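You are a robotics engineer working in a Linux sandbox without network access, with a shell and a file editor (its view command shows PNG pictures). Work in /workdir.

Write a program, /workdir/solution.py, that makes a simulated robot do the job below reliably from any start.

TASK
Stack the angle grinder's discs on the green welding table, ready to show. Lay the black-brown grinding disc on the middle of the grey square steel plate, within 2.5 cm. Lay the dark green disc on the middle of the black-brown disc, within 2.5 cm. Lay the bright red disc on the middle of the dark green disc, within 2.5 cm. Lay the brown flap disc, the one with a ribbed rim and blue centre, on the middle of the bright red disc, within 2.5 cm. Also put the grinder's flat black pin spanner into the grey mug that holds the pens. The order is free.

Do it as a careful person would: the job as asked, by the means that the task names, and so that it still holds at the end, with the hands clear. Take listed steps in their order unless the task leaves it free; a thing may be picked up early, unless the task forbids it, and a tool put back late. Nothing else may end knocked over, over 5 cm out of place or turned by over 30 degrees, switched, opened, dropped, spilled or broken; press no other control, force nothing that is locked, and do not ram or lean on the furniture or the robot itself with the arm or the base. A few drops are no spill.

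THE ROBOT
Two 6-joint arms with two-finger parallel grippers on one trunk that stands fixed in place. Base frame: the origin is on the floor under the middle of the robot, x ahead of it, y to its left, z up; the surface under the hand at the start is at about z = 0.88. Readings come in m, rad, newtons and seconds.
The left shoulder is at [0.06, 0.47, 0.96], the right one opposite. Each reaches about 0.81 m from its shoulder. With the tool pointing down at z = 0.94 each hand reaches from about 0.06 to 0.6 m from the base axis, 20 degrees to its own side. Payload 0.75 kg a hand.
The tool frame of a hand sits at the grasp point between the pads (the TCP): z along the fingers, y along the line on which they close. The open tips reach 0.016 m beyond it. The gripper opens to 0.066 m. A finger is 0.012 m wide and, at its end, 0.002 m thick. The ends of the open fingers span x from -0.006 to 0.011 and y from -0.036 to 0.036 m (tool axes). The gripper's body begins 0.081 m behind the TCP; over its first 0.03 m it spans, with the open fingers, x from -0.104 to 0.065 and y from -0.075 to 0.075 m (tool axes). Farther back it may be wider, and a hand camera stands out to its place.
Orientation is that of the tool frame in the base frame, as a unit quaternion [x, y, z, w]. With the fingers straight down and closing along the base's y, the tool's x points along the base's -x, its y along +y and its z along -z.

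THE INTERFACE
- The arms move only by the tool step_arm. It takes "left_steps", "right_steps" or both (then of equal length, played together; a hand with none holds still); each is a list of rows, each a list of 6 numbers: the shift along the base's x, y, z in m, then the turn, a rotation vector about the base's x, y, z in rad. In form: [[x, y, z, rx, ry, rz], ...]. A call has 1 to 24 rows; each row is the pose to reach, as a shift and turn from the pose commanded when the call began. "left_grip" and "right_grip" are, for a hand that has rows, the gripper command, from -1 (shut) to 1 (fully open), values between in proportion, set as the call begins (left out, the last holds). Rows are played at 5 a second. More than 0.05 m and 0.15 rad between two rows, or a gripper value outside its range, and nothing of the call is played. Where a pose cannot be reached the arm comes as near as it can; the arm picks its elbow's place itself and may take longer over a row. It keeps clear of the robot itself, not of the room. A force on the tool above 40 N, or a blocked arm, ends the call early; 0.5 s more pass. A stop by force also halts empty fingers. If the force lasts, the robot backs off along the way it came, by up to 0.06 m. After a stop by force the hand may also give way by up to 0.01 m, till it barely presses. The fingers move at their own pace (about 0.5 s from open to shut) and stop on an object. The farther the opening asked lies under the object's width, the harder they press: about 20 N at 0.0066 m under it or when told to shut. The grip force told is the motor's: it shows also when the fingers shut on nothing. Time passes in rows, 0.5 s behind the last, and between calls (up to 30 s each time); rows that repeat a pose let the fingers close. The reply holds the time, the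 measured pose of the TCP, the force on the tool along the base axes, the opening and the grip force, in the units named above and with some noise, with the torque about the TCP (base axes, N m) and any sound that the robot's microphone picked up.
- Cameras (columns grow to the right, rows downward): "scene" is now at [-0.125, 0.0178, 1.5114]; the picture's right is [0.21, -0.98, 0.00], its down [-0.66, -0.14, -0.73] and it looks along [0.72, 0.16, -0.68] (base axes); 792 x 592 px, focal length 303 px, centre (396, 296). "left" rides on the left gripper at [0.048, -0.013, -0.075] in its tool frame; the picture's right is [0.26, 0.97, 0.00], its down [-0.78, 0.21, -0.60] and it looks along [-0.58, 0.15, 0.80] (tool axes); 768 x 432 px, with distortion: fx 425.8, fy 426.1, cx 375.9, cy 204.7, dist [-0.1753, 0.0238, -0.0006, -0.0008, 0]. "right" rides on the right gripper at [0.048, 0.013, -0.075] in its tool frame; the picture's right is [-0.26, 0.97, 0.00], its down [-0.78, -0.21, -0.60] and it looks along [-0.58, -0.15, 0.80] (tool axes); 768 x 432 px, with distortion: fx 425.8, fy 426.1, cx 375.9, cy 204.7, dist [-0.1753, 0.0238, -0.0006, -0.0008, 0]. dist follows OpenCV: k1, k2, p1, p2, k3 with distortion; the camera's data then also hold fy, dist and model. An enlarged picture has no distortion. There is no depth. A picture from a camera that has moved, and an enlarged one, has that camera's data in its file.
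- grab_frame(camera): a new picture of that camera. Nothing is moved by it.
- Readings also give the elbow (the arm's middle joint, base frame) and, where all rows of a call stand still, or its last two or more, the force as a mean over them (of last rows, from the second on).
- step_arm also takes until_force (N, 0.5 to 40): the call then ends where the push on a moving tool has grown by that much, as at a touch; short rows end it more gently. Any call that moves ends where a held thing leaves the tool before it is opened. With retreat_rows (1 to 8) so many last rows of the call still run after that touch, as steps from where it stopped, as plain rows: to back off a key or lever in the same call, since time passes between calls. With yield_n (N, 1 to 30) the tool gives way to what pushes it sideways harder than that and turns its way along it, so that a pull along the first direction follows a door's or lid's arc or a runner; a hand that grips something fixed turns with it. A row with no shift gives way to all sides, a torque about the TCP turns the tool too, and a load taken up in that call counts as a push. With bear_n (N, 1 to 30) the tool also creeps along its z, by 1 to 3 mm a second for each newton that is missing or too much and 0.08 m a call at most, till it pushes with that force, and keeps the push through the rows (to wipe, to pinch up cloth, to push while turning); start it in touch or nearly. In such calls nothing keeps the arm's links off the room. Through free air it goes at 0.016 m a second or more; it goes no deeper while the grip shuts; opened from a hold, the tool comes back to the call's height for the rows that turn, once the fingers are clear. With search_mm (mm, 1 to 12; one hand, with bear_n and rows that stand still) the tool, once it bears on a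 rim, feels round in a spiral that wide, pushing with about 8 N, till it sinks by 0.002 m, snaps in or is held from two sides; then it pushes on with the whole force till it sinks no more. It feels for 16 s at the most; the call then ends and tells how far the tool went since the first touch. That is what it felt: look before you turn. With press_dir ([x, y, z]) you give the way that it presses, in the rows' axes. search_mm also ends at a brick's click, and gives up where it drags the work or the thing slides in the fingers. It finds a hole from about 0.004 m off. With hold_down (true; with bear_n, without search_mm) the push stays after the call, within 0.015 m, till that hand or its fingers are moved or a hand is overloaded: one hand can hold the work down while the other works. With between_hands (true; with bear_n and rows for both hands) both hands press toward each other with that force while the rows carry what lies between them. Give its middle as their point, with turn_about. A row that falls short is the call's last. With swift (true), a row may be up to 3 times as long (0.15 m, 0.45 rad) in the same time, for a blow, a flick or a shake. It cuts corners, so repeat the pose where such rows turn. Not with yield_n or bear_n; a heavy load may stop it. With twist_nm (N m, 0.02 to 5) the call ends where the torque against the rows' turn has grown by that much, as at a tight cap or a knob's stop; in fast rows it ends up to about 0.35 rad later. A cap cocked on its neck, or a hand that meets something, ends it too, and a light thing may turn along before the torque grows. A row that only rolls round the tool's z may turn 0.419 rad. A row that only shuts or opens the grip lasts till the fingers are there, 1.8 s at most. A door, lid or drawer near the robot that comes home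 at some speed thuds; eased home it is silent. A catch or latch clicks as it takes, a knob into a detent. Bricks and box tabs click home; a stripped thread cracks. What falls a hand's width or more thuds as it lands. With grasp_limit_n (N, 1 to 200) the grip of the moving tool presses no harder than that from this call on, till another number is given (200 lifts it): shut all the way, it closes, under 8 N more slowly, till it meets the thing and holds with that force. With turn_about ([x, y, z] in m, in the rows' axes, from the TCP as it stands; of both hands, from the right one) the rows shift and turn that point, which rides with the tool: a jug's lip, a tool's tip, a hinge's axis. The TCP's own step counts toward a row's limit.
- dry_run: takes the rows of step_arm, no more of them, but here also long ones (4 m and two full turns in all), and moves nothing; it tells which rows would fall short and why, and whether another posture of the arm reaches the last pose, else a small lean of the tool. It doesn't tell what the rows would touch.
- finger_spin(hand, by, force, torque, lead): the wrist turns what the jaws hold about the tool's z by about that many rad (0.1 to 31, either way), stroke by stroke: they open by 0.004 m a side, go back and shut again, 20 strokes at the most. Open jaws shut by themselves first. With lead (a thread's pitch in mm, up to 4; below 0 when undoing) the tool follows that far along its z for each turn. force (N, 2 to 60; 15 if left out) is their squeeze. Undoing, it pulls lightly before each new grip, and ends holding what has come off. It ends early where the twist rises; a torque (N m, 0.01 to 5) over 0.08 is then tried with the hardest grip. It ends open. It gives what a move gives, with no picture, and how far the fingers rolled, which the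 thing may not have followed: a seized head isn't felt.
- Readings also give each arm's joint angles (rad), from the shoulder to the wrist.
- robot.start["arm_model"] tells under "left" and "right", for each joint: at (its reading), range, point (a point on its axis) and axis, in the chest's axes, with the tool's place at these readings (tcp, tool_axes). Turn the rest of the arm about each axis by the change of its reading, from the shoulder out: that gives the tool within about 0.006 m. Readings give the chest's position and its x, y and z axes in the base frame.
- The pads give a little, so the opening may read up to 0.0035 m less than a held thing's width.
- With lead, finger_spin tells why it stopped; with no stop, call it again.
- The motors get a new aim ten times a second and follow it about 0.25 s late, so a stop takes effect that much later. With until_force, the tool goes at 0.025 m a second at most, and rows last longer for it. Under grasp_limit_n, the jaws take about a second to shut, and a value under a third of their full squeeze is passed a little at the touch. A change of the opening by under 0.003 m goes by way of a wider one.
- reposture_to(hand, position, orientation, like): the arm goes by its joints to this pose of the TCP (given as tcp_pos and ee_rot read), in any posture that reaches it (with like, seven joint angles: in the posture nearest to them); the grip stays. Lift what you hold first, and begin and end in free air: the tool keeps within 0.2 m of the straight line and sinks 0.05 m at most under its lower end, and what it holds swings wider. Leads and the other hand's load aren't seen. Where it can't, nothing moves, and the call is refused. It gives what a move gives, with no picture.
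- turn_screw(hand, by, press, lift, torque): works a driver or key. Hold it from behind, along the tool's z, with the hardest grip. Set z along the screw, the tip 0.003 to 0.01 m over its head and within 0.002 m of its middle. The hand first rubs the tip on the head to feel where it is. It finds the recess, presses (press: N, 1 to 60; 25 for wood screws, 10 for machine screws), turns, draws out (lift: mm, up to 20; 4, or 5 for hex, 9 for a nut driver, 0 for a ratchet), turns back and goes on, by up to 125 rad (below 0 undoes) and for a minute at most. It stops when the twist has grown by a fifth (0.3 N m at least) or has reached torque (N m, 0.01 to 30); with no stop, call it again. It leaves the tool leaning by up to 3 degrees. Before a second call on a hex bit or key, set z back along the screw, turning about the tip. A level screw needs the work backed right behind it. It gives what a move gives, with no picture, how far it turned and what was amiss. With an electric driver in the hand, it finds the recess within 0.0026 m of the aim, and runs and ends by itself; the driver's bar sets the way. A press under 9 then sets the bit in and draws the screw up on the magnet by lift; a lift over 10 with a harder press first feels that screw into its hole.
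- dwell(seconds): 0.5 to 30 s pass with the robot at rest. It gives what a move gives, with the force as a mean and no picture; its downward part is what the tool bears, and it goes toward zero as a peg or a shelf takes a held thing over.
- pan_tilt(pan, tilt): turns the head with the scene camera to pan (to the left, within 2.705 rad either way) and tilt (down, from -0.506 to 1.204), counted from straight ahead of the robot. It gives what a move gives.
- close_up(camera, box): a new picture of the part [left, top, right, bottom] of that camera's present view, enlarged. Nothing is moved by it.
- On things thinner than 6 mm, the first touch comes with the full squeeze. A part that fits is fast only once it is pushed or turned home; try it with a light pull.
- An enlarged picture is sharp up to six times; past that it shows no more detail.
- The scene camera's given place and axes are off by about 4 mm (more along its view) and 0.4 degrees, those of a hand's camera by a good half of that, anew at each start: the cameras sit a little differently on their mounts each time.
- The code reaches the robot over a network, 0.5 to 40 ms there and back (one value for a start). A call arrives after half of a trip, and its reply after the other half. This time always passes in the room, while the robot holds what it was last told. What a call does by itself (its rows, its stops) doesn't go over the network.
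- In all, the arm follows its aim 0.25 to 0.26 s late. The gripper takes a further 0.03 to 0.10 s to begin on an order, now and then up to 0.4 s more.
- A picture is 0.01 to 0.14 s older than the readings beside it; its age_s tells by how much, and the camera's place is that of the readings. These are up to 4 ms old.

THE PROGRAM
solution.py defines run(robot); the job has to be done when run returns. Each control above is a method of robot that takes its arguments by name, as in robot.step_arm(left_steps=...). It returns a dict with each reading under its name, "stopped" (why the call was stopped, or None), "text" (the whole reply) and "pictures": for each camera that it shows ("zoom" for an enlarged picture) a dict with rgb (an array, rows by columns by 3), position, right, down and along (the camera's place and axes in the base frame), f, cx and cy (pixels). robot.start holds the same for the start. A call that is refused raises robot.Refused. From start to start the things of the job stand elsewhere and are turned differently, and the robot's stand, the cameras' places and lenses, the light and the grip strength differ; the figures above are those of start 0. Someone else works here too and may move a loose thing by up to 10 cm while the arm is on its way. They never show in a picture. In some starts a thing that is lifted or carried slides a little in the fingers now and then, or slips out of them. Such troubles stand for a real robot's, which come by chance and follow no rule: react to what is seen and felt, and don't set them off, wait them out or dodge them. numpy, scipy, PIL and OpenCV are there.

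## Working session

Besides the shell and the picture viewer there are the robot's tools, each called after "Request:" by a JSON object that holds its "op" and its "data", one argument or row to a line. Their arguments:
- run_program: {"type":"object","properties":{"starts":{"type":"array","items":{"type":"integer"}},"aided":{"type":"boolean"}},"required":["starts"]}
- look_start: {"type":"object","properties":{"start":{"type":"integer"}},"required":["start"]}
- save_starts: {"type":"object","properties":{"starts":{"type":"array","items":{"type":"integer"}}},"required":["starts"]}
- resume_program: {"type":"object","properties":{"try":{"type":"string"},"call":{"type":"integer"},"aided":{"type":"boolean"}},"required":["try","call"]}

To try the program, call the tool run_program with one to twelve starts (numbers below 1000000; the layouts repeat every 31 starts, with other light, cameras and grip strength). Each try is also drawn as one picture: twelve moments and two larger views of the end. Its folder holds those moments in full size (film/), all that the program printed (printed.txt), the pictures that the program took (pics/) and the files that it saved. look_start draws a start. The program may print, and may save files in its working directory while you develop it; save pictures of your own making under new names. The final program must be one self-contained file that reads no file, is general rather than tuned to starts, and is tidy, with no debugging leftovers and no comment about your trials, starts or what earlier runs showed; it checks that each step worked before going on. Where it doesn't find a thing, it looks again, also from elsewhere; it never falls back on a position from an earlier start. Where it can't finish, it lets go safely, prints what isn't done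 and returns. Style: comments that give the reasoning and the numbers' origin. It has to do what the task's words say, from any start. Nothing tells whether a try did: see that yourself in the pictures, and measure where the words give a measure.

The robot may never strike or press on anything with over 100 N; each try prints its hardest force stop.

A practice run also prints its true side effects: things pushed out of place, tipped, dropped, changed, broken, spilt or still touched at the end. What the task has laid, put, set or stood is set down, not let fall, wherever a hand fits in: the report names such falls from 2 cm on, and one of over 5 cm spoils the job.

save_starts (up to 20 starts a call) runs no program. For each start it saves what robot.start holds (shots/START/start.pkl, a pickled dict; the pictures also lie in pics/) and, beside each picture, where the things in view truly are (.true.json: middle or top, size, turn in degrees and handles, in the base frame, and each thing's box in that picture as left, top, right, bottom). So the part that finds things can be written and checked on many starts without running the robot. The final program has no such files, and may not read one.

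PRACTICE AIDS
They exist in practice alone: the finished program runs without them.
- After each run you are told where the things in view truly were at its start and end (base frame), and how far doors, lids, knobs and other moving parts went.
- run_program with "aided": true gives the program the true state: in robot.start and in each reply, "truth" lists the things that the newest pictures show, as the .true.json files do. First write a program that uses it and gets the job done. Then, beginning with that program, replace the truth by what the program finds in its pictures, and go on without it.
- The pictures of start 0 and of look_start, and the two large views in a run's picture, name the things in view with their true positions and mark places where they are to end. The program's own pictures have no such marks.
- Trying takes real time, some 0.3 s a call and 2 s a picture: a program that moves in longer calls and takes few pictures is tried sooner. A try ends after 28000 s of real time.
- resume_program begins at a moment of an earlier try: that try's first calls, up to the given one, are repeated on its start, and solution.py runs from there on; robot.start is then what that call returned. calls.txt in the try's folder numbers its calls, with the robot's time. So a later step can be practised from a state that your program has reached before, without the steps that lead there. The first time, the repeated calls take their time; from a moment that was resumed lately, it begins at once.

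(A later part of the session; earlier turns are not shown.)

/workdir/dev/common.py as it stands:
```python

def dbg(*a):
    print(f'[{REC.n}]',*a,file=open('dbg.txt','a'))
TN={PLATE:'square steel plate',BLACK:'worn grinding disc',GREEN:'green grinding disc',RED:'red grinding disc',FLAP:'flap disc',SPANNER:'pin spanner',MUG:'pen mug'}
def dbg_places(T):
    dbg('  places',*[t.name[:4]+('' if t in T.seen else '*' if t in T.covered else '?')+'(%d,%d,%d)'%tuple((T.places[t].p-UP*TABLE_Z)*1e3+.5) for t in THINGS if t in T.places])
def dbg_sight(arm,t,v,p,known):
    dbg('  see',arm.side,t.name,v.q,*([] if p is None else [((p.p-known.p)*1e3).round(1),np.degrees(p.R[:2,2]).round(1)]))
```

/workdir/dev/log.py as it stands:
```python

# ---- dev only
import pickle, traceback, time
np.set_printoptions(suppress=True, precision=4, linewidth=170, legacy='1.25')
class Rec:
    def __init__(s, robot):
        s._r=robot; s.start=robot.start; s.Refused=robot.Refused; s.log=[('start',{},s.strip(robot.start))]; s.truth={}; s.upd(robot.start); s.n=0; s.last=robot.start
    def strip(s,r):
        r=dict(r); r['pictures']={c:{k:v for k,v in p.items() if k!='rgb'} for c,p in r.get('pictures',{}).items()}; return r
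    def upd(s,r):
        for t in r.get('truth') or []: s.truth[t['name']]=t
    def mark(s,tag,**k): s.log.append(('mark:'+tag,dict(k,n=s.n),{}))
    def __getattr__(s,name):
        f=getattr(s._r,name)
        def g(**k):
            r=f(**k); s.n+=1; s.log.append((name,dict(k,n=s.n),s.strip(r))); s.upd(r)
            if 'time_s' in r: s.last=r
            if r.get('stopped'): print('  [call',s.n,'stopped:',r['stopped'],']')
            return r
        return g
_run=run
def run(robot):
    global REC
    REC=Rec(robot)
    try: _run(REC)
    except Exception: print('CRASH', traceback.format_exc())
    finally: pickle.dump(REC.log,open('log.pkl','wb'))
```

```bash
cd /workdir && ls && wc -l src/*.py dev/*.py tools/*.py && cat build.sh && cat src/10_base.py src/20_vision.py
```

```text
__pycache__
build.sh
dev
pics
runs
shots
solution.py
src
start0
tools
  138 src/10_base.py
  278 src/20_vision.py
  296 src/30_arm.py
  124 src/40_table.py
  606 src/50_job.py
    8 dev/common.py
   33 dev/exp_cal.py
   59 dev/exp_disc.py
   22 dev/exp_flap.py
   44 dev/exp_span.py
   36 dev/exp_two.py
   27 dev/log.py
   31 tools/droopfit.py
   37 tools/flapfit.py
   35 tools/geo.py
   13 tools/lib.py
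   12 tools/mont.py
   23 tools/stiff.py
   12 tools/tau.py
 1834 total
#!/bin/sh
cd /workdir; cat src/*.py dev/common.py $1 dev/log.py > solution.py; python3 -m py_compile solution.py
from collections import Counter, namedtuple
from dataclasses import dataclass

import cv2
import numpy as np
from scipy.optimize import least_squares
from scipy.spatial.transform import Rotation

TABLE_Z = 0.88
UP = np.array([0.0, 0.0, 1.0])
FINGERS_DOWN = np.diag([-1.0, 1.0, -1.0])


# ---------------------------------------------------------------- geometry

def unit(v):
    v = np.asarray(v, float)
    return v / np.linalg.norm(v, axis=-1, keepdims=True)


def turn(vector):
    return Rotation.from_rotvec(vector).as_matrix()


def turn_vector(matrix):
    return Rotation.from_matrix(matrix).as_rotvec()


def swing(a, b):
    """Rotation vector of the shortest turn from direction a to direction b."""
    axis = np.cross(a, b)
    size = np.linalg.norm(axis)
    return axis / max(size, 1e-12) * np.arctan2(size, np.dot(a, b))


def wrap(angle):
    return (angle + np.pi) % (2 * np.pi) - np.pi


def heading(angle):
    """Level unit vector(s) at this angle from the x axis."""
    angle = np.asarray(angle, float)
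    return np.stack([np.cos(angle), np.sin(angle), 0 * angle], axis=-1)


def bearing(v):
    return np.arctan2(v[1], v[0])


def apart(a, b):
    """Distance seen from above."""
    return float(np.hypot(a[0] - b[0], a[1] - b[1]))


class Pose:
    """A place p and axes R (as columns). Calling it maps points out of its frame."""

    def __init__(self, p, R=None):
        self.p = np.array(p, float)
        self.R = np.eye(3) if R is None else np.array(R, float)

    def __call__(self, points):
        return np.asarray(points, float) @ self.R.T + self.p

    def __mul__(self, other):
        return Pose(self(other.p), self.R @ other.R)

    def inverse(self):
        return Pose(-self.p @ self.R, self.R.T)

    def shifted(self, by):
        return Pose(self.p + by, self.R)


def tool_axes(yaw, lean=(0, 0, 0)):
    """Fingers down, turned by yaw about the vertical, then leaned by a rotation vector."""
    return turn(lean) @ turn(UP * yaw) @ FINGERS_DOWN


def split(pose):
    """A tool pose as place, yaw and lean."""
    lean = swing(-UP, pose.R[:, 2])
    return np.r_[pose.p, bearing(-(turn(-lean) @ pose.R)[:, 0]), lean]


def blend(a, b, share):
    """The tool pose part of the way from a to b."""
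    return Pose(a.p + share * (b.p - a.p), turn(share * turn_vector(b.R @ a.R.T)) @ a.R)


def leaning(point, place, yaw, lean):
    """The tool pose that has one of its points at a place, the fingers leaning toward yaw."""
    R = tool_axes(yaw, heading(yaw - np.pi / 2) * lean)
    return Pose(place - R @ point, R)


class View:
    """A picture with its camera."""

    def __init__(self, picture):
        self.rgb = np.asarray(picture["rgb"], np.float32)
        axes = np.column_stack([picture["right"], picture["down"], picture["along"]])
        self.pose = Pose(picture["position"], Rotation.from_matrix(axes).as_matrix())
        self.focal = np.array([picture["f"], picture.get("fy", picture["f"])], float)
        self.centre = np.array([picture["cx"], picture["cy"]], float)
        self.dist = np.array(picture.get("dist", np.zeros(5)), float)
        self.free = np.ones(self.rgb.shape[:2], np.float32)  # 0 where the robot hides the room

    def project(self, points):
        c = self.pose.inverse()(points)
        depth = np.maximum(c[..., 2], 1e-3)
        x, y = c[..., 0] / depth, c[..., 1] / depth
        k1, k2, p1, p2, k3 = self.dist
        r2 = x * x + y * y
        gain = 1 + r2 * (k1 + r2 * (k2 + r2 * k3))
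        bent = np.stack([x * gain + 2 * p1 * x * y + p2 * (r2 + 2 * x * x),
                         y * gain + 2 * p2 * x * y + p1 * (r2 + 2 * y * y)], axis=-1)
        return np.clip(bent * self.focal + self.centre, -1e4, 1e4)

    def sample(self, image, points):
        """An image's values at a two-dimensional array of points in space; 0 outside it."""
        return cv2.remap(image, self.project(points).astype(np.float32), None, cv2.INTER_LINEAR)

    def shows(self, points):
        return self.sample(self.free, points) > 0.99


    def hide(self, corners):
        """Marks the part of the picture behind a convex body as not showing the room."""
        outline = np.vstack([np.linspace(a, b, 12) for a in corners for b in corners])
        hull = cv2.convexHull(self.project(outline).astype(np.int32))
        cv2.fillConvexPoly(self.free, hull, 0)
        cv2.polylines(self.free, [hull], True, 0, 7)

    def at_height(self, pose, z):
        """A pose slid along the line of sight to a height."""
        ray = pose.p - self.pose.p
        return pose.shifted(ray * (z - pose.p[2]) / ray[2])

# ---------------------------------------------------------------- seeing

TABLE_COLOUR = np.array([0.845, 1.0, 0.82], np.float32)   # the paint, with its green set to 1
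PALE, TABLE, LIGHT, BLUE, BROWN, GREY = range(6)


def develop(picture):
    """A view with exposure and colour cast taken out (by the table's paint), and its edge features."""
    view = View(picture)
    rgb = cv2.GaussianBlur(view.rgb, (0, 0), 0.8)
    few = rgb[::4, ::4].reshape(-1, 3)
    r, g, b = few.T
    paint = few[(2 * g > 1.1 * (r + b + 8)) & (abs(r - b) < 0.14 * g)]
    view.colour = rgb * TABLE_COLOUR / np.median(paint, axis=0) if len(paint) > 100 else rgb / 110
    r, g, b = np.moveaxis(view.colour, -1, 0)
    view.features = [view.colour.min(axis=-1), 5 * np.maximum(g - np.maximum(r, b), 0), g.copy(),
                     np.maximum(b - r, 0), 2 * np.maximum(r - g, -0.2),
                     np.clip(3 * np.log((2 * b + 0.1) / (r + g + 0.1)), -0.5, 0.25)]
    return view


def circle(radius, z, feature, rise, count, depth=0.0):
    """Edge points, one a row: place, outward direction, feature, its sign outward, depth of the side."""
    out = heading(np.linspace(0, 2 * np.pi, count, endpoint=False))
    return np.c_[out * radius + UP * z, out, np.tile([feature, rise, depth], (count, 1))]


def polygon(corners, feature, rise, depth):
    """Edge points every 3 mm round anticlockwise corners."""
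    corners = np.c_[corners, np.zeros(len(corners))]
    rows = []
    for a, b in zip(corners, np.roll(corners, -1, axis=0)):
        for p in np.linspace(a, b, int(np.linalg.norm(b - a) / 0.003 + 1.5))[1:-1]:
            rows.append(np.r_[p, np.cross(unit(b - a), UP), feature, rise, depth])
    return np.array(rows)


def fit_edges(view, edges, guess, slack, reaches):
    """Moves a thing's pose until its edges lie on those in the picture."""
    slack = np.asarray(slack, float)
    x = np.zeros(6)

    def pose_at(x):
        return Pose(guess.p + x[:3] * slack[:3], turn(x[3:] * slack[3:]) @ guess.R)

    for reach in reaches:
        pose = pose_at(x)
        local, out = edges[:, :3].copy(), edges[:, 3:6]
        # Where a side faces the camera, the outline is that side's lower edge.
        local[:, 2] -= edges[:, 8] * (np.sum((pose.inverse()(view.pose.p) - local) * out, axis=1) > 0)
        at = view.project(pose(local))
        tangent = unit(view.project(pose(local + 1e-4 * np.cross(UP, out))) - at + 1e-12)
        normal = tangent[:, ::-1] * [1, -1]
        normal *= np.sign(np.sum((view.project(pose(local + 1e-4 * out)) - at) * normal, axis=1))[:, None]
        span = max(reach * view.focal[0] / np.linalg.norm(pose.p - view.pose.p), 2.5)
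        steps = np.arange(-span - 1.5, span + 1.6, 0.25)
        lines = (at[:, None] + steps[:, None] * normal[:, None]).astype(np.float32)
        values = np.zeros(lines.shape[:2])
        for feature in set(edges[:, 6]):
            own = edges[:, 6] == feature
            values[own] = cv2.remap(view.features[int(feature)], lines[own], None, cv2.INTER_CUBIC)
        rise = (values[:, 12:] - values[:, :-12]) * edges[:, 7:8]
        best = rise.argmax(axis=1)
        shown = cv2.remap(view.free, lines, None, cv2.INTER_NEAREST).min(axis=1) > 0
        found = shown & (rise.max(axis=1) > 0.08) & (best > 0) & (best < rise.shape[1] - 1)
        if found.sum() < 12:
            return guess, 0.0
        target = lines[np.arange(len(lines)), best + 6][found]
        soft = max(span / 6, 0.7)

        def misses(x):
            return np.sum((view.project(pose_at(x)(local[found])) - target) * normal[found], axis=1)

        def costs(x):
            m = misses(x)
            return np.r_[np.sign(m) * np.sqrt(np.log1p((m / soft) ** 2)), x]

        x = least_squares(costs, x, method="lm", xtol=1e-4, ftol=1e-4).x
    fitting = np.sum(abs(misses(x)) < 1.5)
    view.dbg = (at, target, misses(x), edges[found])  # DEV
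    return pose_at(x), fitting / max(shown.sum(), 0.4 * len(edges))


# Colours as ranges of log(red / green), log(blue / green) and brightness (the table's is 1).
COLOURS = {
    "table": ((-0.24, -0.09), (-0.30, -0.11), (0.5, 1.6)),
    "steel": ((-0.10, 0.15), (-0.10, 0.15), (1.05, 9.0)),
    "black-brown": ((-0.02, 0.14), (-0.05, 0.06), (0.45, 0.95)),
    "dark green": ((-0.90, -0.20), (-0.09, 0.08), (0.40, 1.2)),
    "red": ((0.55, 2.00), (-0.70, 0.00), (0.40, 1.6)),
    "brown": ((0.25, 0.55), (-0.15, 0.02), (0.35, 1.3)),
    "pale blue": ((-1.50, -0.03), (0.06, 0.80), (0.85, 9.0)),
    "plate": ((-0.22, 0.00), (0.05, 0.28), (0.60, 2.2)),
    "black": ((-0.10, 0.12), (-0.10, 0.16), (0.05, 0.56)),
    "grey": ((-0.10, 0.05), (-0.03, 0.13), (0.20, 3.0)),
    "yellow cap": ((-0.10, 0.35), (-4.00, -0.55), (0.50, 9.0)),
    "blue cap": ((-3.00, -0.35), (0.25, 1.50), (0.30, 9.0)),
    "green cap": ((-3.00, -0.45), (-1.00, -0.15), (0.30, 9.0)),
}
PEN_CAPS = ("yellow cap", "blue cap", "green cap")


def likeness(colour, name):
    """From 0 to 1 for each pixel: how well it lies within the ranges of a colour, or of one of several."""
    if isinstance(name, tuple):
        return np.max([likeness(colour, each) for each in name], axis=0)
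    r, g, b = np.moveaxis(colour + 0.03, -1, 0)
    like = 1.0
    for value, (low, high), blur in zip((np.log(r / g), np.log(b / g), g - 0.03), COLOURS[name], (0.05, 0.05, 0.1)):
        like = like * np.clip(np.minimum(value - low, high - value) / blur + 0.5, 0, 1)
    return like.astype(np.float32)


def annulus(inner, outer):
    return lambda x, y: (np.hypot(x, y) >= inner) & (np.hypot(x, y) <= outer)


def square(half):
    return lambda x, y: np.maximum(abs(x), abs(y)) <= half


def tee(grown):
    return lambda x, y: (((abs(x) <= 0.059 + grown) & (abs(y) <= 0.011 + grown))
                         | ((abs(x + 0.05) <= 0.009 + grown) & (abs(y) <= 0.02 + grown)))


def between(inner, outer):
    return lambda x, y: outer(x, y) & ~inner(x, y)


# A region of a thing, so far under its top, of which this share has a colour (negative: lacks it).
Patch = namedtuple("Patch", "region colour share depth", defaults=(1.0, 0.0))


@dataclass(eq=False)
class Thing:
    """What a thing looks like. Its frame sits in the middle of its top."""
    name: str
    radius: float
    height: float       # of its top over the table
    patches: list       # the first one has the main colour
    core: list          # edges that can be told from afar, fitted first
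    edges: list         # further edges
    posts: list         # upright cylinders round it: x, y, z of the top, radius
    period: float = 0   # the turn after which it looks the same; 0 for a round thing


def grinding_disc(colour, radius, height):
    return Thing(colour + " disc", radius, height,
                 [Patch(annulus(0.021, 0.9 * radius), colour), Patch(annulus(0.0125, 0.0172), "steel")],
                 [circle(BORE, 0, PALE, 1, 40), circle(0.0187, 0, PALE, -1, 60)],
                 [circle(radius, 0, TABLE, 1, 100, height)], [[0, 0, 0, radius]])


# Sizes as measured on the things. Grinding discs have a 22 mm bore in a 37 mm steel ring.
BORE = 0.011
BLACK = grinding_disc("black-brown", 0.0575, 0.005)
GREEN = grinding_disc("dark green", 0.055, 0.005)
RED = grinding_disc("red", 0.0575, 0.006)
# The flap disc's label lies in a well, so on the near side the flaps make its outline.
FLAP = Thing("flap disc", 0.0575, 0.011,
             [Patch(annulus(0.035, 0.054), "brown"), Patch(annulus(0.014, 0.027), "pale blue", 1, 0.005)],
             [circle(0.0312, -0.0078, PALE, -1, 80, -0.0056), circle(0.0571, -0.001, BROWN, -1, 120, 0.0017)],
             [circle(0.016, -0.0037, BLUE, -1, 50, 0.001)], [[0, 0, 0, 0.0575]])
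# The plate is 100 mm square; its blue-grey face ends at a pale bevel.
CORNERS = np.array([[1, 1], [-1, 1], [-1, -1], [1, -1]])
PLATE = Thing("steel plate", 0.071, 0.006,
              [Patch(square(0.047), "plate"), Patch(between(square(0.055), square(0.063)), "plate", -1)],
              [polygon(0.0492 * CORNERS, BLUE, -1, 0)], [],
              [[0, 0, 0, 0.05]] + [[x, y, 0, 0.022] for x, y in 0.032 * CORNERS], np.pi / 2)
# The spanner's x runs from its head (18 by 40 mm) along its shaft (100 by 22 mm) to its foot.
SPANNER = Thing("pin spanner", 0.062, 0.003,
                [Patch(tee(-0.002), "black"), Patch(between(tee(0.004), tee(0.011)), "black", -1)],
                [polygon([[0.059, -0.011], [0.059, 0.011], [-0.041, 0.011], [-0.041, 0.02], [-0.059, 0.02],
                          [-0.059, -0.02], [-0.041, -0.02], [-0.041, -0.011]], LIGHT, 1, 0.003)], [],
                [[x, 0, 0, 0.013] for x in np.linspace(-0.03, 0.048, 6)]
                + [[-0.05, y, 0, 0.011] for y in (-0.011, 0.011)], 2 * np.pi)
FOOT = np.array([0.059, 0.0, -0.0015])
# The mug is 92 mm tall, stands on a 5 mm sheet and is grey for its upper 57 mm. Its posts
# take in the pens and, on whichever side it is, the handle.
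MUG_INSIDE, MUG_DEPTH, PENS_ABOVE = 0.0365, 0.087, 0.043
MUG = Thing("pen mug", 0.04, 0.097,
            [Patch(annulus(0.028, 0.039), "grey"), Patch(annulus(0.028, 0.039), "grey", 1, 0.045),
             Patch(annulus(0.043, 0.05), "grey", -0.8), Patch(annulus(0, 0.034), PEN_CAPS, 0.08, -0.015)],
            [circle(0.04, 0, GREY, -1, 80, 0.057)], [circle(MUG_INSIDE, 0, LIGHT, 1, 80)],
            [[0, 0, PENS_ABOVE + 0.01, 0.05], [0, 0, -0.01, 0.078]])
STACK = [PLATE, BLACK, GREEN, RED, FLAP]
CELL = 0.002


def grid(half_x, half_y):
    x, y = (np.arange(-round(h / CELL), round(h / CELL) + 1) * CELL for h in (half_x, half_y))
    return np.stack(np.meshgrid(x, y, [0.0], indexing="ij"), axis=-1)[:, :, 0]


def sums(image, region, thing, yaw):
    """For each cell, the sum of an image over a region laid there at this yaw; and its count of cells."""
    local = grid(thing.radius + 0.02, thing.radius + 0.02) @ turn(UP * yaw)
    kernel = region(local[..., 0], local[..., 1]).astype(np.float32)
    return cv2.filter2D(image, -1, kernel, borderType=cv2.BORDER_CONSTANT), kernel.sum()


def best_pose(thing, points, scores_at):
    """The highest score over a grid of places and a thing's yaws, and the pose that has it."""
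    best = (0.0, None)
    for yaw in np.arange(0, max(thing.period, 0.01), np.radians(6)):
        scores = scores_at(yaw)
        if scores.max() > best[0]:
            best = (scores.max(), Pose(points[np.unravel_index(scores.argmax(), scores.shape)], turn(UP * yaw)))
    return best


def match_colours(view, thing, middle, half):
    """A score up to 1 for a thing's colour patches within a level rectangle, and the best pose."""
    points = grid(half[0] + thing.radius, half[1] + thing.radius) + middle
    images = []
    for patch in thing.patches:
        shown = view.shows(points - UP * patch.depth).astype(np.float32)
        like = likeness(view.sample(view.colour, points - UP * patch.depth), patch.colour)
        images.append(np.dstack([shown * (like if patch.share > 0 else 1 - like), shown]))

    def scores_at(yaw):
        scores = 1.0
        for patch, image in zip(thing.patches, images):
            total, cells = sums(image, patch.region, thing, yaw)
            like, shown = np.moveaxis(total / cells, -1, 0)
            # What the picture does not show counts a little less than half.
            scores = scores * np.minimum(like / abs(patch.share) + 0.4 * (1 - shown), 1) * (shown > 0.3)
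        return scores

    return best_pose(thing, points, scores_at)


def locate(view, thing, middle, half=(0.04, 0.04), rise=0.01, tilt=0.05):
    """A thing's pose near a place (None if it is not there) and a mark up to 1 for how well it fits.

    Its height and tilt may be off by about rise and tilt.
    """
    score, pose = match_colours(view, thing, middle, half)
    view.q = (round(score, 2),)  # DEV
    if score < 0.3:
        return None, 0.0
    slack = [0.02, 0.02, rise, tilt, tilt, 0.2 if thing.period else 1e-3]
    pose = fit_edges(view, np.vstack(thing.core), pose, slack[:3] + [1e-3, 1e-3, slack[5]], [0.007, 0.004])[0]
    pose, share = fit_edges(view, np.vstack(thing.core + thing.edges), pose, slack, [0.004, 0.002, 0.001])
    view.q = (round(score, 2), round(share, 2))  # DEV
    return (pose, score * share) if share > 0.35 else (None, 0.0)


def locate_under(view, thing, z, covers):
    """Where a covered thing lies, by what sticks out from under the discs on it; None if little does."""
    points = grid(0.14, 0.14) + np.r_[covers[0][1].p[:2], z]
    votes = (likeness(view.sample(view.colour, points), thing.patches[0].colour) - 0.5) * view.shows(points)
    rays = points - view.pose.p
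    for cover, place in covers:
        for level in (place.p[2], place.p[2] - cover.height):
            crossing = points + rays * (level - z) / rays[..., 2:]
            votes *= np.linalg.norm((crossing - place.p)[..., :2], axis=-1) > cover.radius + 0.002
    region = square(0.049) if thing is PLATE else thing.patches[0].region
    score, pose = best_pose(thing, points, lambda yaw: sums(votes, region, thing, yaw)[0])
    view.q = (round(score, 1),)  # DEV
    return pose if 2 * score * CELL ** 2 > 6e-4 else None       # 6 square centimetres


def pen_caps(view, mug):
    """The points that the pens' caps take up over a mug seen from above."""
    points = grid(0.044, 0.044) + mug.p + UP * PENS_ABOVE / 2
    caps = (likeness(view.sample(view.colour, points), PEN_CAPS) > 0.5).astype(np.uint8)
    caps = caps & (cv2.blur(caps * 9, (3, 3)) > 4)
    return (points[caps > 0] - mug.p) * [1, 1, 0]


def rim_hidden(view, mug):
    """What length of a mug's bright rim is hidden by something black, seen from above."""
    points = mug(0.038 * heading(np.radians([np.arange(360)])))
    light = view.sample(view.colour, points).max(axis=-1)[view.shows(points)]
    return np.radians(np.sum(light < 0.6 * np.median(light))) * 0.038
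```

```bash
cd /workdir && cat src/30_arm.py src/40_table.py
```

```text
# ---------------------------------------------------------------- the arms

# The hand in the tool frame, as fitted to its outline in the pictures. Finger points are those of
# the +y finger, with y counted from its tip. The outline runs down the front edge, across the tip
# and up the back edge.
TOE = np.array([0.0087, 0.0, 0.016])    # the corner of the tips that is lowest when the hand leans
HEEL = np.array([-0.0016, 0.0, 0.016])  # the other corner, which then points ahead
FINGER_OUTLINE = np.array([[0.0125, 0.015, -0.009], TOE, HEEL, [-0.0161, 0.004, -0.024]])
FINGER_BODY = np.array([TOE, HEEL, [0.017, 0.033, -0.039], [-0.031, 0.008, -0.064], [-0.01, 0.05, -0.07],
                        [0.025, 0.04, -0.06], [0.025, 0.005, -0.04]])
# Balls (x, y, z, radius) round a finger, and round the bracket, camera, rail and wrist.
FINGER_BALLS = np.array([[0.0035, 0.002, 0.011, 0.006], [0.0, 0.007, -0.008, 0.013], [-0.004, 0.016, -0.035, 0.023]])
HAND_BALLS = np.array([[-0.085, 0, -0.09, 0.038], [0.052, 0, -0.085, 0.02], [-0.015, 0.075, -0.1, 0.035],
                       [-0.015, -0.075, -0.1, 0.035], [-0.01, 0, -0.1, 0.04], [0, 0, -0.15, 0.04],
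                       [0, 0, -0.2, 0.045]])
WRIST = np.array([0.0, 0.0, -0.2])
MAX_OPENING = 0.066
# Measured: a moving joint stops FRICTION short of its command (rad); at the shoulder this grows
# with the arm's weight (per N m), and the weight also pulls shoulder and elbow down by SAG.
FRICTION = np.array([0.0025, 0.006, 0.0065, 0.002, 0.004, 0.003])
FRICTION_PER_NM = np.array([0, 0.0013, 0, 0, 0, 0])
SAG_PER_NM = np.array([0, 0.0024, 0.0014, 0, 0, 0])
JOINTS = [0, 1, 3, 4, 5, 6]             # the third of the seven joints told never moves


class Trouble(Exception):
    """A step did not work out; the caller may look again and retry."""


def fingers(points, opening):
    """Points or balls of one finger, for each of the two at this opening."""
    one = np.array(points)
    one[:, 1] += opening / 2
    other = one.copy()
    other[:, 1] *= -1
    return one, other


def clearance(pose, opening, posts, load=()):
    """The least gap between a hand (and the balls round its load) and upright posts."""
    balls = np.vstack([HAND_BALLS, *fingers(FINGER_BALLS, opening), *load])
    offset = pose(balls[:, :3])[:, None] - posts[:, :3]
    beside = np.maximum(np.hypot(offset[..., 0], offset[..., 1]) - posts[:, 3], 0)
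    return np.min(np.hypot(beside, np.maximum(offset[..., 2], 0)) - balls[:, 3:], initial=1.0)


def play(commands, opening=None):
    """Plays equally long lists of commanded poses, one list for each arm that moves."""
    robot = next(iter(commands)).robot
    for first in range(0, max(map(len, commands.values())), 24):
        order = {}
        for arm, poses in commands.items():
            order[arm.side + "_steps"] = [np.r_[c.p - arm.command.p, turn_vector(c.R @ arm.command.R.T)].tolist()
                                          for c in poses[first:first + 24]]
            if opening is not None:
                order[arm.side + "_grip"] = float(np.clip(2 * opening / MAX_OPENING - 1, -1, 1))
        reply = robot.step_arm(**order)
        for arm, poses in commands.items():
            arm.note(reply)
            arm.command = poses[first:first + 24][-1]
            if reply["stopped"]:    # the robot now takes the measured pose for the commanded one
                arm.command, arm.aim, arm.push = arm.chain(arm.q)[0], arm.q, np.zeros(6)
        if reply["stopped"]:
            raise Trouble("a move was stopped: " + reply["stopped"])


def move_together(goals, rows):
    """Moves several hands in step, on from their last aims, so that a press between them lasts."""
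    play({arm: arm.commands(arm.plan(goal, q=arm.aim, rows=rows), arm.aim) for arm, goal in goals.items()})


class Arm:
    def __init__(self, robot, side):
        self.robot, self.side = robot, side
        start = robot.start
        model = start["arm_model"][side]
        chest = Pose(start["chest position"])
        self.zero = np.array(model["at"])[JOINTS]
        self.limits = np.array(model["range"])[JOINTS]
        self.points = chest(np.array(model["point"])[JOINTS])
        self.axes = unit(np.array(model["axis"])[JOINTS])
        self.home = Pose(chest(model["tcp"]), Rotation.from_matrix(np.array(model["tool_axes"]).T).as_matrix())
        self.shoulder = self.points[1]
        # Here the hand hides none of the table from the scene camera.
        self.parked = Pose([0.28, 0.53 * np.sign(self.shoulder[1]), 1.12], FINGERS_DOWN)
        self.told_mount = self.home.inverse() * View(start["pictures"][side]).pose
        self.mount, self.mount_shifts = self.told_mount, []
        self.errors = np.zeros(12)      # see true_tool and true_camera
        self.sightings = []
        self.trim = np.zeros(6)         # shift and turn added to commands, learnt from where moves end
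        self.push = np.zeros(6)         # the way each joint is being pushed through its friction
        self.command = Pose(self.command_for(self.zero).p, FINGERS_DOWN)
        self.q = self.aim = self.zero
        self.note(start)

    def chain(self, q):
        """The tool's pose at these joint angles, and each joint's axis and a point on it."""
        link, axes, points = Pose(np.zeros(3)), [], []
        for axis, point, angle in zip(self.axes, self.points, q - self.zero):
            axes.append(link.R @ axis)
            points.append(link(point))
            R = cv2.Rodrigues(axis * angle)[0]
            link = link * Pose(point - R @ point, R)
        return link * self.home, np.array(axes), np.array(points)

    def solve(self, goal, q, damping=1e-3, rounds=15):
        """Joint angles near q for a tool pose, and how far they miss it (m, 1 rad = 0.2 m)."""
        weight = np.array([1, 1, 1, 0.2, 0.2, 0.2])
        for _ in range(rounds):
            tool, axes, points = self.chain(q)
            miss = np.r_[goal.p - tool.p, turn_vector(goal.R @ tool.R.T)] * weight
            if np.linalg.norm(miss) < 2e-5:
                break
            J = np.vstack([np.cross(axes, tool.p - points).T, axes.T]) * weight[:, None]
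            step = np.linalg.solve(J.T @ J + damping ** 2 * np.eye(6), J.T @ miss)
            q = q + step * min(1, 0.5 / abs(step).max())
        return q, np.linalg.norm(miss)

    def note(self, reply):
        told = Pose(reply[self.side + "_tcp_pos"], Rotation.from_quat(reply[self.side + "_ee_rot"]).as_matrix())
        self.q = self.solve(told, np.array(reply[self.side + "_joint angles"])[JOINTS], 0.05, 2)[0]
        self.opening = reply[self.side + "_width"]
        self.force = np.array(reply[self.side + "_contact_force"])  # DEV

    def true_tool(self, q, errors):
        """The readings are off by a fixed angle in each joint and a shift of the whole arm."""
        return self.chain(q + errors[:6])[0].shifted(errors[6:9])

    def true_camera(self, q, errors):
        return self.true_tool(q, errors) * Pose(self.mount.p, turn(errors[9:]) @ self.mount.R)

    @property
    def tool(self):
        return self.true_tool(self.q, self.errors)

    def calibrate(self, seen, known, turned):
        """Refits the errors to one more thing that lies flat: as the hand sees it, and where it is."""
        self.sightings.append((self.q, seen, known, turned))
        # The errors' usual sizes, after the robot's description: degrees in the wrist, less elsewhere.
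        spread = np.array([0.02, 0.015, 0.02, 0.05, 0.04, 0.05] + [0.008] * 3 + [0.005] * 3)

        def costs(x):
            misses = []
            for q, seen, known, turned in self.sightings:
                pose = self.true_camera(q, x * spread) * seen
                misses += [(pose.p - known.p) / [0.002, 0.002, 0.001], pose.R[:2, 2] / 0.007,
                           [turned * turn_vector(pose.R @ known.R.T)[2] / 0.015]]
            m = np.concatenate(misses)
            return np.r_[np.sign(m) * 2 * np.sqrt(np.log1p(m * m / 4)), x]   # outliers count little

        self.errors = least_squares(costs, self.errors / spread, method="lm", ftol=1e-3).x * spread

    def strain(self, pose):
        """How awkward a pose is for the arm, 0 if not at all.

        Shoulder and wrist are 0.606 m apart at most. Near that, the joints' friction alone reads
        as almost the 40 N that stop a move (20 N at 0.52 m, 30 N at 0.57 m).
        """
        reach = np.linalg.norm(pose(WRIST) - self.shoulder)
        if reach > 0.595 or apart(pose(WRIST), self.shoulder) < 0.1:
            return np.inf
        return (max(reach - 0.5, 0.27 - reach, 0) / 0.035) ** 2

    def cost(self, pose, opening, posts):
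        """The strain of a pose, with more for a twisted wrist and for gaps under 12 mm to the posts."""
        twist = wrap(bearing(-pose.R[:, 0]) - bearing(pose(WRIST) - self.shoulder))
        strain = self.strain(pose) if abs(twist) < 2.5 else np.inf
        gap = clearance(pose, opening, posts) if strain < np.inf else 0
        return strain + (twist / 1.5) ** 2 + (max(0.012 - gap, 0) / 0.005) ** 2 if gap > -0.003 else np.inf

    def plan(self, goal, pace=0.03, q=None, rows=None):
        """Joint waypoints of a straight move, from where the arm is or from q; pace is in m a row."""
        first = self.q if q is None else q
        begin = split(self.true_tool(first, self.errors))
        change = split(goal) - begin
        short = wrap(change[3])
        for yaw in (short, short - 2 * np.pi * np.sign(short)):     # the wrist may have to go the long way
            change[3] = yaw
            count = rows or int(max(np.linalg.norm(change[:3]) / pace, np.linalg.norm(change[3:]) / 0.115)) + 1
            path, q = [], first
            for s in np.linspace(begin, begin + change, count + 1)[1:]:
                q, miss = self.solve(Pose(s[:3] - self.errors[6:9], tool_axes(s[3], s[4:])), q + self.errors[:6])
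                q = q - self.errors[:6]
                if miss > 0.002 or np.any(q < self.limits[:, 0]) or np.any(q > self.limits[:, 1]):
                    break
                path.append(q)
            else:
                return path
        raise Trouble("the %s hand cannot reach there" % self.side)

    def command_for(self, q):
        """The pose to command so that the soft joints end at q."""
        tool, axes, points = self.chain(q)
        torque = np.zeros(6)
        for kg, place, n in ((0.8, points[2], 2), (0.55, points[4], 3), (0.9, tool([0, 0, -0.11]), 6)):
            torque[:n] -= 9.81 * kg * np.cross(axes[:n], place - points[:n])[:, 2]
        pose = self.chain(q - SAG_PER_NM * torque + self.push * (FRICTION + FRICTION_PER_NM * abs(torque)))[0]
        return Pose(pose.p + self.trim[:3], turn(self.trim[3:]) @ pose.R)

    def commands(self, path, before):
        """Poses to command along joint waypoints, each joint beyond its aim by its friction."""
        commands = []
        for q in path:
            moving = abs(q - before) > 0.0012
            self.push = np.where(moving, np.sign(q - before), self.push * 0.7)
            before = np.where(moving, q, before)
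            commands.append(self.command_for(q))
        self.aim = path[-1]
        return commands + commands[-1:]

    def move(self, *goals, pace=0.03, within=None, opening=None, free=True):
        """Goes through the goals in turn. A free move ends out of touch, so its miss trims the next."""
        for _ in range(3):
            path = [self.q]
            for goal in goals:
                path += self.plan(goal, pace, path[-1])
            play({self: self.commands(path[1:], self.q)}, opening)
            goals, miss = [goal], np.r_[goal.p - self.tool.p, turn_vector(goal.R @ self.tool.R.T)]
            if free:
                self.trim += 0.6 * np.clip(miss, -0.02, 0.02) * min(1, 0.006 / np.linalg.norm(miss[:3]))
            if within is None or np.linalg.norm(miss[:3]) < within:
                return

    def lower(self, goal, beyond):
        """Sinks to the goal, and up to so far beyond, till it bears; gives its height over the goal then.

        Friction spoils the force readings, but a hand that bears stays behind its aim.
        """
        height = self.tool.p[2] - goal.p[2]
        aim = 0.001
        while aim > -beyond - 0.004:
            self.move(goal.shifted(UP * aim), pace=0.004, free=False)
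            height, before = self.tool.p[2] - goal.p[2], height
            dbg("   lower", round(aim * 1e3, 1), round(height * 1e3, 1), self.force)  # DEV
            if height - aim > 0.0065 or (height - aim > 0.003 and before - height < 0.0008):
                break
            aim -= 0.002
        self.move(goal.shifted(UP * (height - 0.0003)), free=False)     # ease off
        return height

    def grip(self, opening):
        play({self: [self.command] * 3}, opening)

    def withdraw(self, by=0.06):
        """Lifts the fingers out of a bore, then draws them back along their length."""
        raised = self.tool.shifted(UP * 0.014)
        self.move(raised, pace=0.005, free=False)
        self.move(raised.shifted(-by * raised.R[:, 2]), pace=0.02)

    def look(self, load=None):
        """The hand camera's view. The fingers hide part of it, and so does a load with these corners."""
        view = develop(self.robot.grab_frame(camera=self.side)["pictures"][self.side])
        self.q = self.solve(view.pose * self.told_mount.inverse(), self.q, 0.05, 2)[0]
        if len(self.mount_shifts) < 5 and self.opening > 0.064:
            self.find_mount(view)
        view.pose = self.mount
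        for corners in fingers(FINGER_BODY, self.opening) + (() if load is None else (load,)):
            view.hide(corners)
        view.pose = self.true_camera(self.q, self.errors)
        REC.mark("look", side=self.side, pose=(view.pose.p, view.pose.R), mount=(self.mount.p, self.mount.R), free=np.packbits(view.free > 0.5))  # DEV
        return view

    def find_mount(self, view):
        """Finds where the camera sits on the hand from the dark outline of the fingers."""
        image = np.log(cv2.GaussianBlur(view.rgb, (0, 0), 1).max(axis=2) + 10)
        points, along = [], []
        for sign, corners in zip((1, -1), fingers(FINGER_OUTLINE, self.opening)):
            for a, b in zip(corners, corners[1:]):
                points.append(np.linspace(a, b, 16)[2:-2])
                along.append(np.tile(unit(b - a) * sign, (12, 1)))
        points, along = np.vstack(points), np.vstack(along)

        def pixels(shift, p=points):
            view.pose = self.told_mount.shifted(shift)
            return view.project(p)

        shift = np.zeros(3)
        outward = unit(pixels(shift, points + 1e-4 * along) - pixels(shift))[:, ::-1] * [-1, 1]
        for reach in (36, 20, 10, 5):
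            steps = np.arange(-reach, reach, 0.25)
            lines = pixels(shift)[:, None] + steps[:, None] * outward[:, None]
            values = cv2.remap(image, lines.astype(np.float32), None, cv2.INTER_LINEAR)
            rise = values[:, 8:] - values[:, :-8]
            edge = lines[np.arange(len(lines)), rise.argmax(axis=1) + 4]
            seen = rise.max(axis=1) > 0.12
            if seen.sum() < 20:
                return
            fit = least_squares(lambda s: np.sum((pixels(s) - edge) * outward, axis=1)[seen], shift,
                                loss="cauchy", f_scale=reach / 8, x_scale=1e-3)
            shift = fit.x
        dbg("   mount", self.side, (shift * 1e3).round(1), np.sum(abs(fit.fun) < 1.5))  # DEV
        if np.sum(abs(fit.fun) < 1.5) > 0.6 * len(points):
            self.mount_shifts.append(shift)
            self.mount = self.told_mount.shifted(np.median(self.mount_shifts, axis=0))


# ---------------------------------------------------------------- what lies where

THINGS = STACK + [SPANNER, MUG]
# The part of the table that the hands reach: its middle, and half its depth and width.
WORK_MIDDLE, WORK_HALF = np.array([0.43, 0.0, TABLE_Z]), np.array([0.27, 0.62])


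class Table:
    """The things' places, kept up with the scene camera."""

    def __init__(self, robot):
        self.robot = robot
        self.places = {}        # of all things, as last seen
        self.seen = set()       # those that the last survey showed
        self.covered = set()    # those that lie under the next one of the stack
        self.bare = None        # the cells of the work area that show bare table
        self.face(0.0, 0.85)

    def face(self, pan, tilt):
        self.robot.pan_tilt(pan=pan, tilt=tilt)
        self.scene = View(self.robot.grab_frame(camera="scene")["pictures"]["scene"])

    def close_up(self, middle, half, height):
        """An enlarged scene picture of a box that stands on a level rectangle."""
        pixels = self.scene.project(middle + np.array([[*(half * c), z] for c in CORNERS for z in (0, height)]))
        box = np.clip(np.r_[pixels.min(axis=0), pixels.max(axis=0)], 0, np.tile(self.scene.rgb.shape[1::-1], 2))
        return develop(self.robot.close_up(camera="scene", box=box.astype(int).tolist())["pictures"]["zoom"])

    def zoom_on(self, thing, place):
        """A thing's pose and mark from a close-up of the place where it should be."""
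        view = self.close_up(place.p - UP * thing.height, np.array([0.1, 0.1]), thing.height + 0.03)
        return locate(view, thing, place.p, tilt=0.001 if thing in (MUG, SPANNER) else 0.03)

    def survey(self, things):
        """Looks for these things in each half of the work area."""
        half = WORK_HALF * [1, 0.55]
        cells = grid(*WORK_HALF) + WORK_MIDDLE
        found, marks = {}, Counter()
        self.bare = np.zeros(cells.shape[:2], bool)
        for side in (-1, 1):
            middle = WORK_MIDDLE + [0, side * (WORK_HALF - half)[1], 0]
            view = self.close_up(middle + [0.02, 0, 0], half, 0.02)
            self.bare |= likeness(view.sample(view.colour, cells), "table") > 0.3
            for thing in things:
                pose, mark = locate(view, thing, middle + UP * thing.height, half, 0.01, 0.01)
                if mark > marks[thing]:
                    found[thing], marks[thing] = pose, mark
        dbg("survey", {t.name[:5]: round(m, 2) for t, m in marks.items()})  # DEV
        self.update(found)

    def update(self, found):
        """Takes in what was found, and works out where the things are that the stack hides."""
        known = dict(self.places)
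        self.seen, covered = set(found), set()
        for thing, pose in found.items():
            # One camera tells a thing's direction far better than its distance, so it is put at
            # the height of the table, or of the pile that it hides.
            pile = []
            for under in STACK[:STACK.index(thing)][::-1] if thing in STACK else []:
                if under in found or under not in known:
                    break
                pile.append(under)
            pose = self.scene.at_height(pose, TABLE_Z + sum(each.height for each in [thing] + pile))
            if pile and pile[0] not in self.covered and apart(pose.p, known[pile[0]].p) > 0.075:
                pose, pile = self.scene.at_height(pose, TABLE_Z + thing.height), []
            self.places[thing] = Pose(pose.p, turn(UP * bearing(pose.R[:, 0])))
            if pile:
                self.look_under(thing, pile)
                covered.update(pile)
        self.covered = covered
        dbg_places(self)  # DEV

    def look_under(self, top, pile):
        """Finds each layer by what sticks out. If nothing does, it can't be far from the layer on it."""
        covers = [(top, self.places[top])]
        view = self.close_up(np.r_[self.places[top].p[:2], TABLE_Z], np.array([0.15, 0.15]), 0.02)
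        for thing in pile:
            cover, place = covers[-1]
            beneath = place.shifted(-UP * cover.height)
            pose = locate_under(view, thing, beneath.p[2], covers)
            dbg("   under", thing.name, view.q, pose and pose.p)  # DEV
            if pose is None:
                pose = self.places[thing]
                pose = pose if apart(pose.p, beneath.p) < 0.02 else Pose(beneath.p, pose.R)
            self.places[thing] = pose
            covers.append((thing, pose))

    def posts(self, things=THINGS, without=()):
        """Upright cylinders round the things: x, y, z of the top and radius, one a row."""
        return np.reshape([[*self.places[thing](post[:3]), post[3]] for thing in things
                           if thing in self.places and thing not in without for post in thing.posts], (-1, 4))

    def highest(self, thing, way):
        """The top of the highest flat thing that this one passes over along these points."""
        posts = self.posts(without=(thing, MUG))
        gaps = np.linalg.norm(np.array(way)[:, None, :2] - posts[:, :2], axis=-1).min(axis=0) - posts[:, 3]
        return posts[gaps < thing.radius + 0.03, 2].max(initial=TABLE_Z)

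    def room(self, thing):
        """A function that tells how far bare table extends round points, were this thing taken away."""
        cells = grid(*WORK_HALF) + WORK_MIDDLE
        bare = self.bare.copy()
        for *centre, radius in self.posts([thing]):
            behind = self.scene.at_height(Pose(centre), TABLE_Z).p
            for middle in (centre, behind):
                bare |= np.linalg.norm((cells - middle)[..., :2], axis=-1) < radius + 0.01
        bare = cv2.morphologyEx(bare.astype(np.uint8), cv2.MORPH_CLOSE, np.ones((7, 7)))    # rust spots
        for *centre, radius in self.posts(without=[thing]):
            bare[np.linalg.norm((cells - centre)[..., :2], axis=-1) < radius] = 0
        room = CELL * cv2.distanceTransform(np.pad(bare, 1), cv2.DIST_L2, 5)

        def at(points):
            index = np.clip(np.round((points - cells[0, 0])[..., :2] / CELL) + 1, 0, np.array(room.shape) - 1)
            return room[tuple(np.moveaxis(index.astype(int), -1, 0))]

        return at

    def free_spots(self, thing, near):
        """Places where a thing could lie clear of all else and of the table's edge, the nearest first."""
        spots = grid(*WORK_HALF)[::10, ::10].reshape(-1, 3) + WORK_MIDDLE + UP * thing.height
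        spots = spots[self.room(thing)(spots) > thing.radius + 0.012]
        return sorted(spots, key=lambda spot: apart(spot, near))
```

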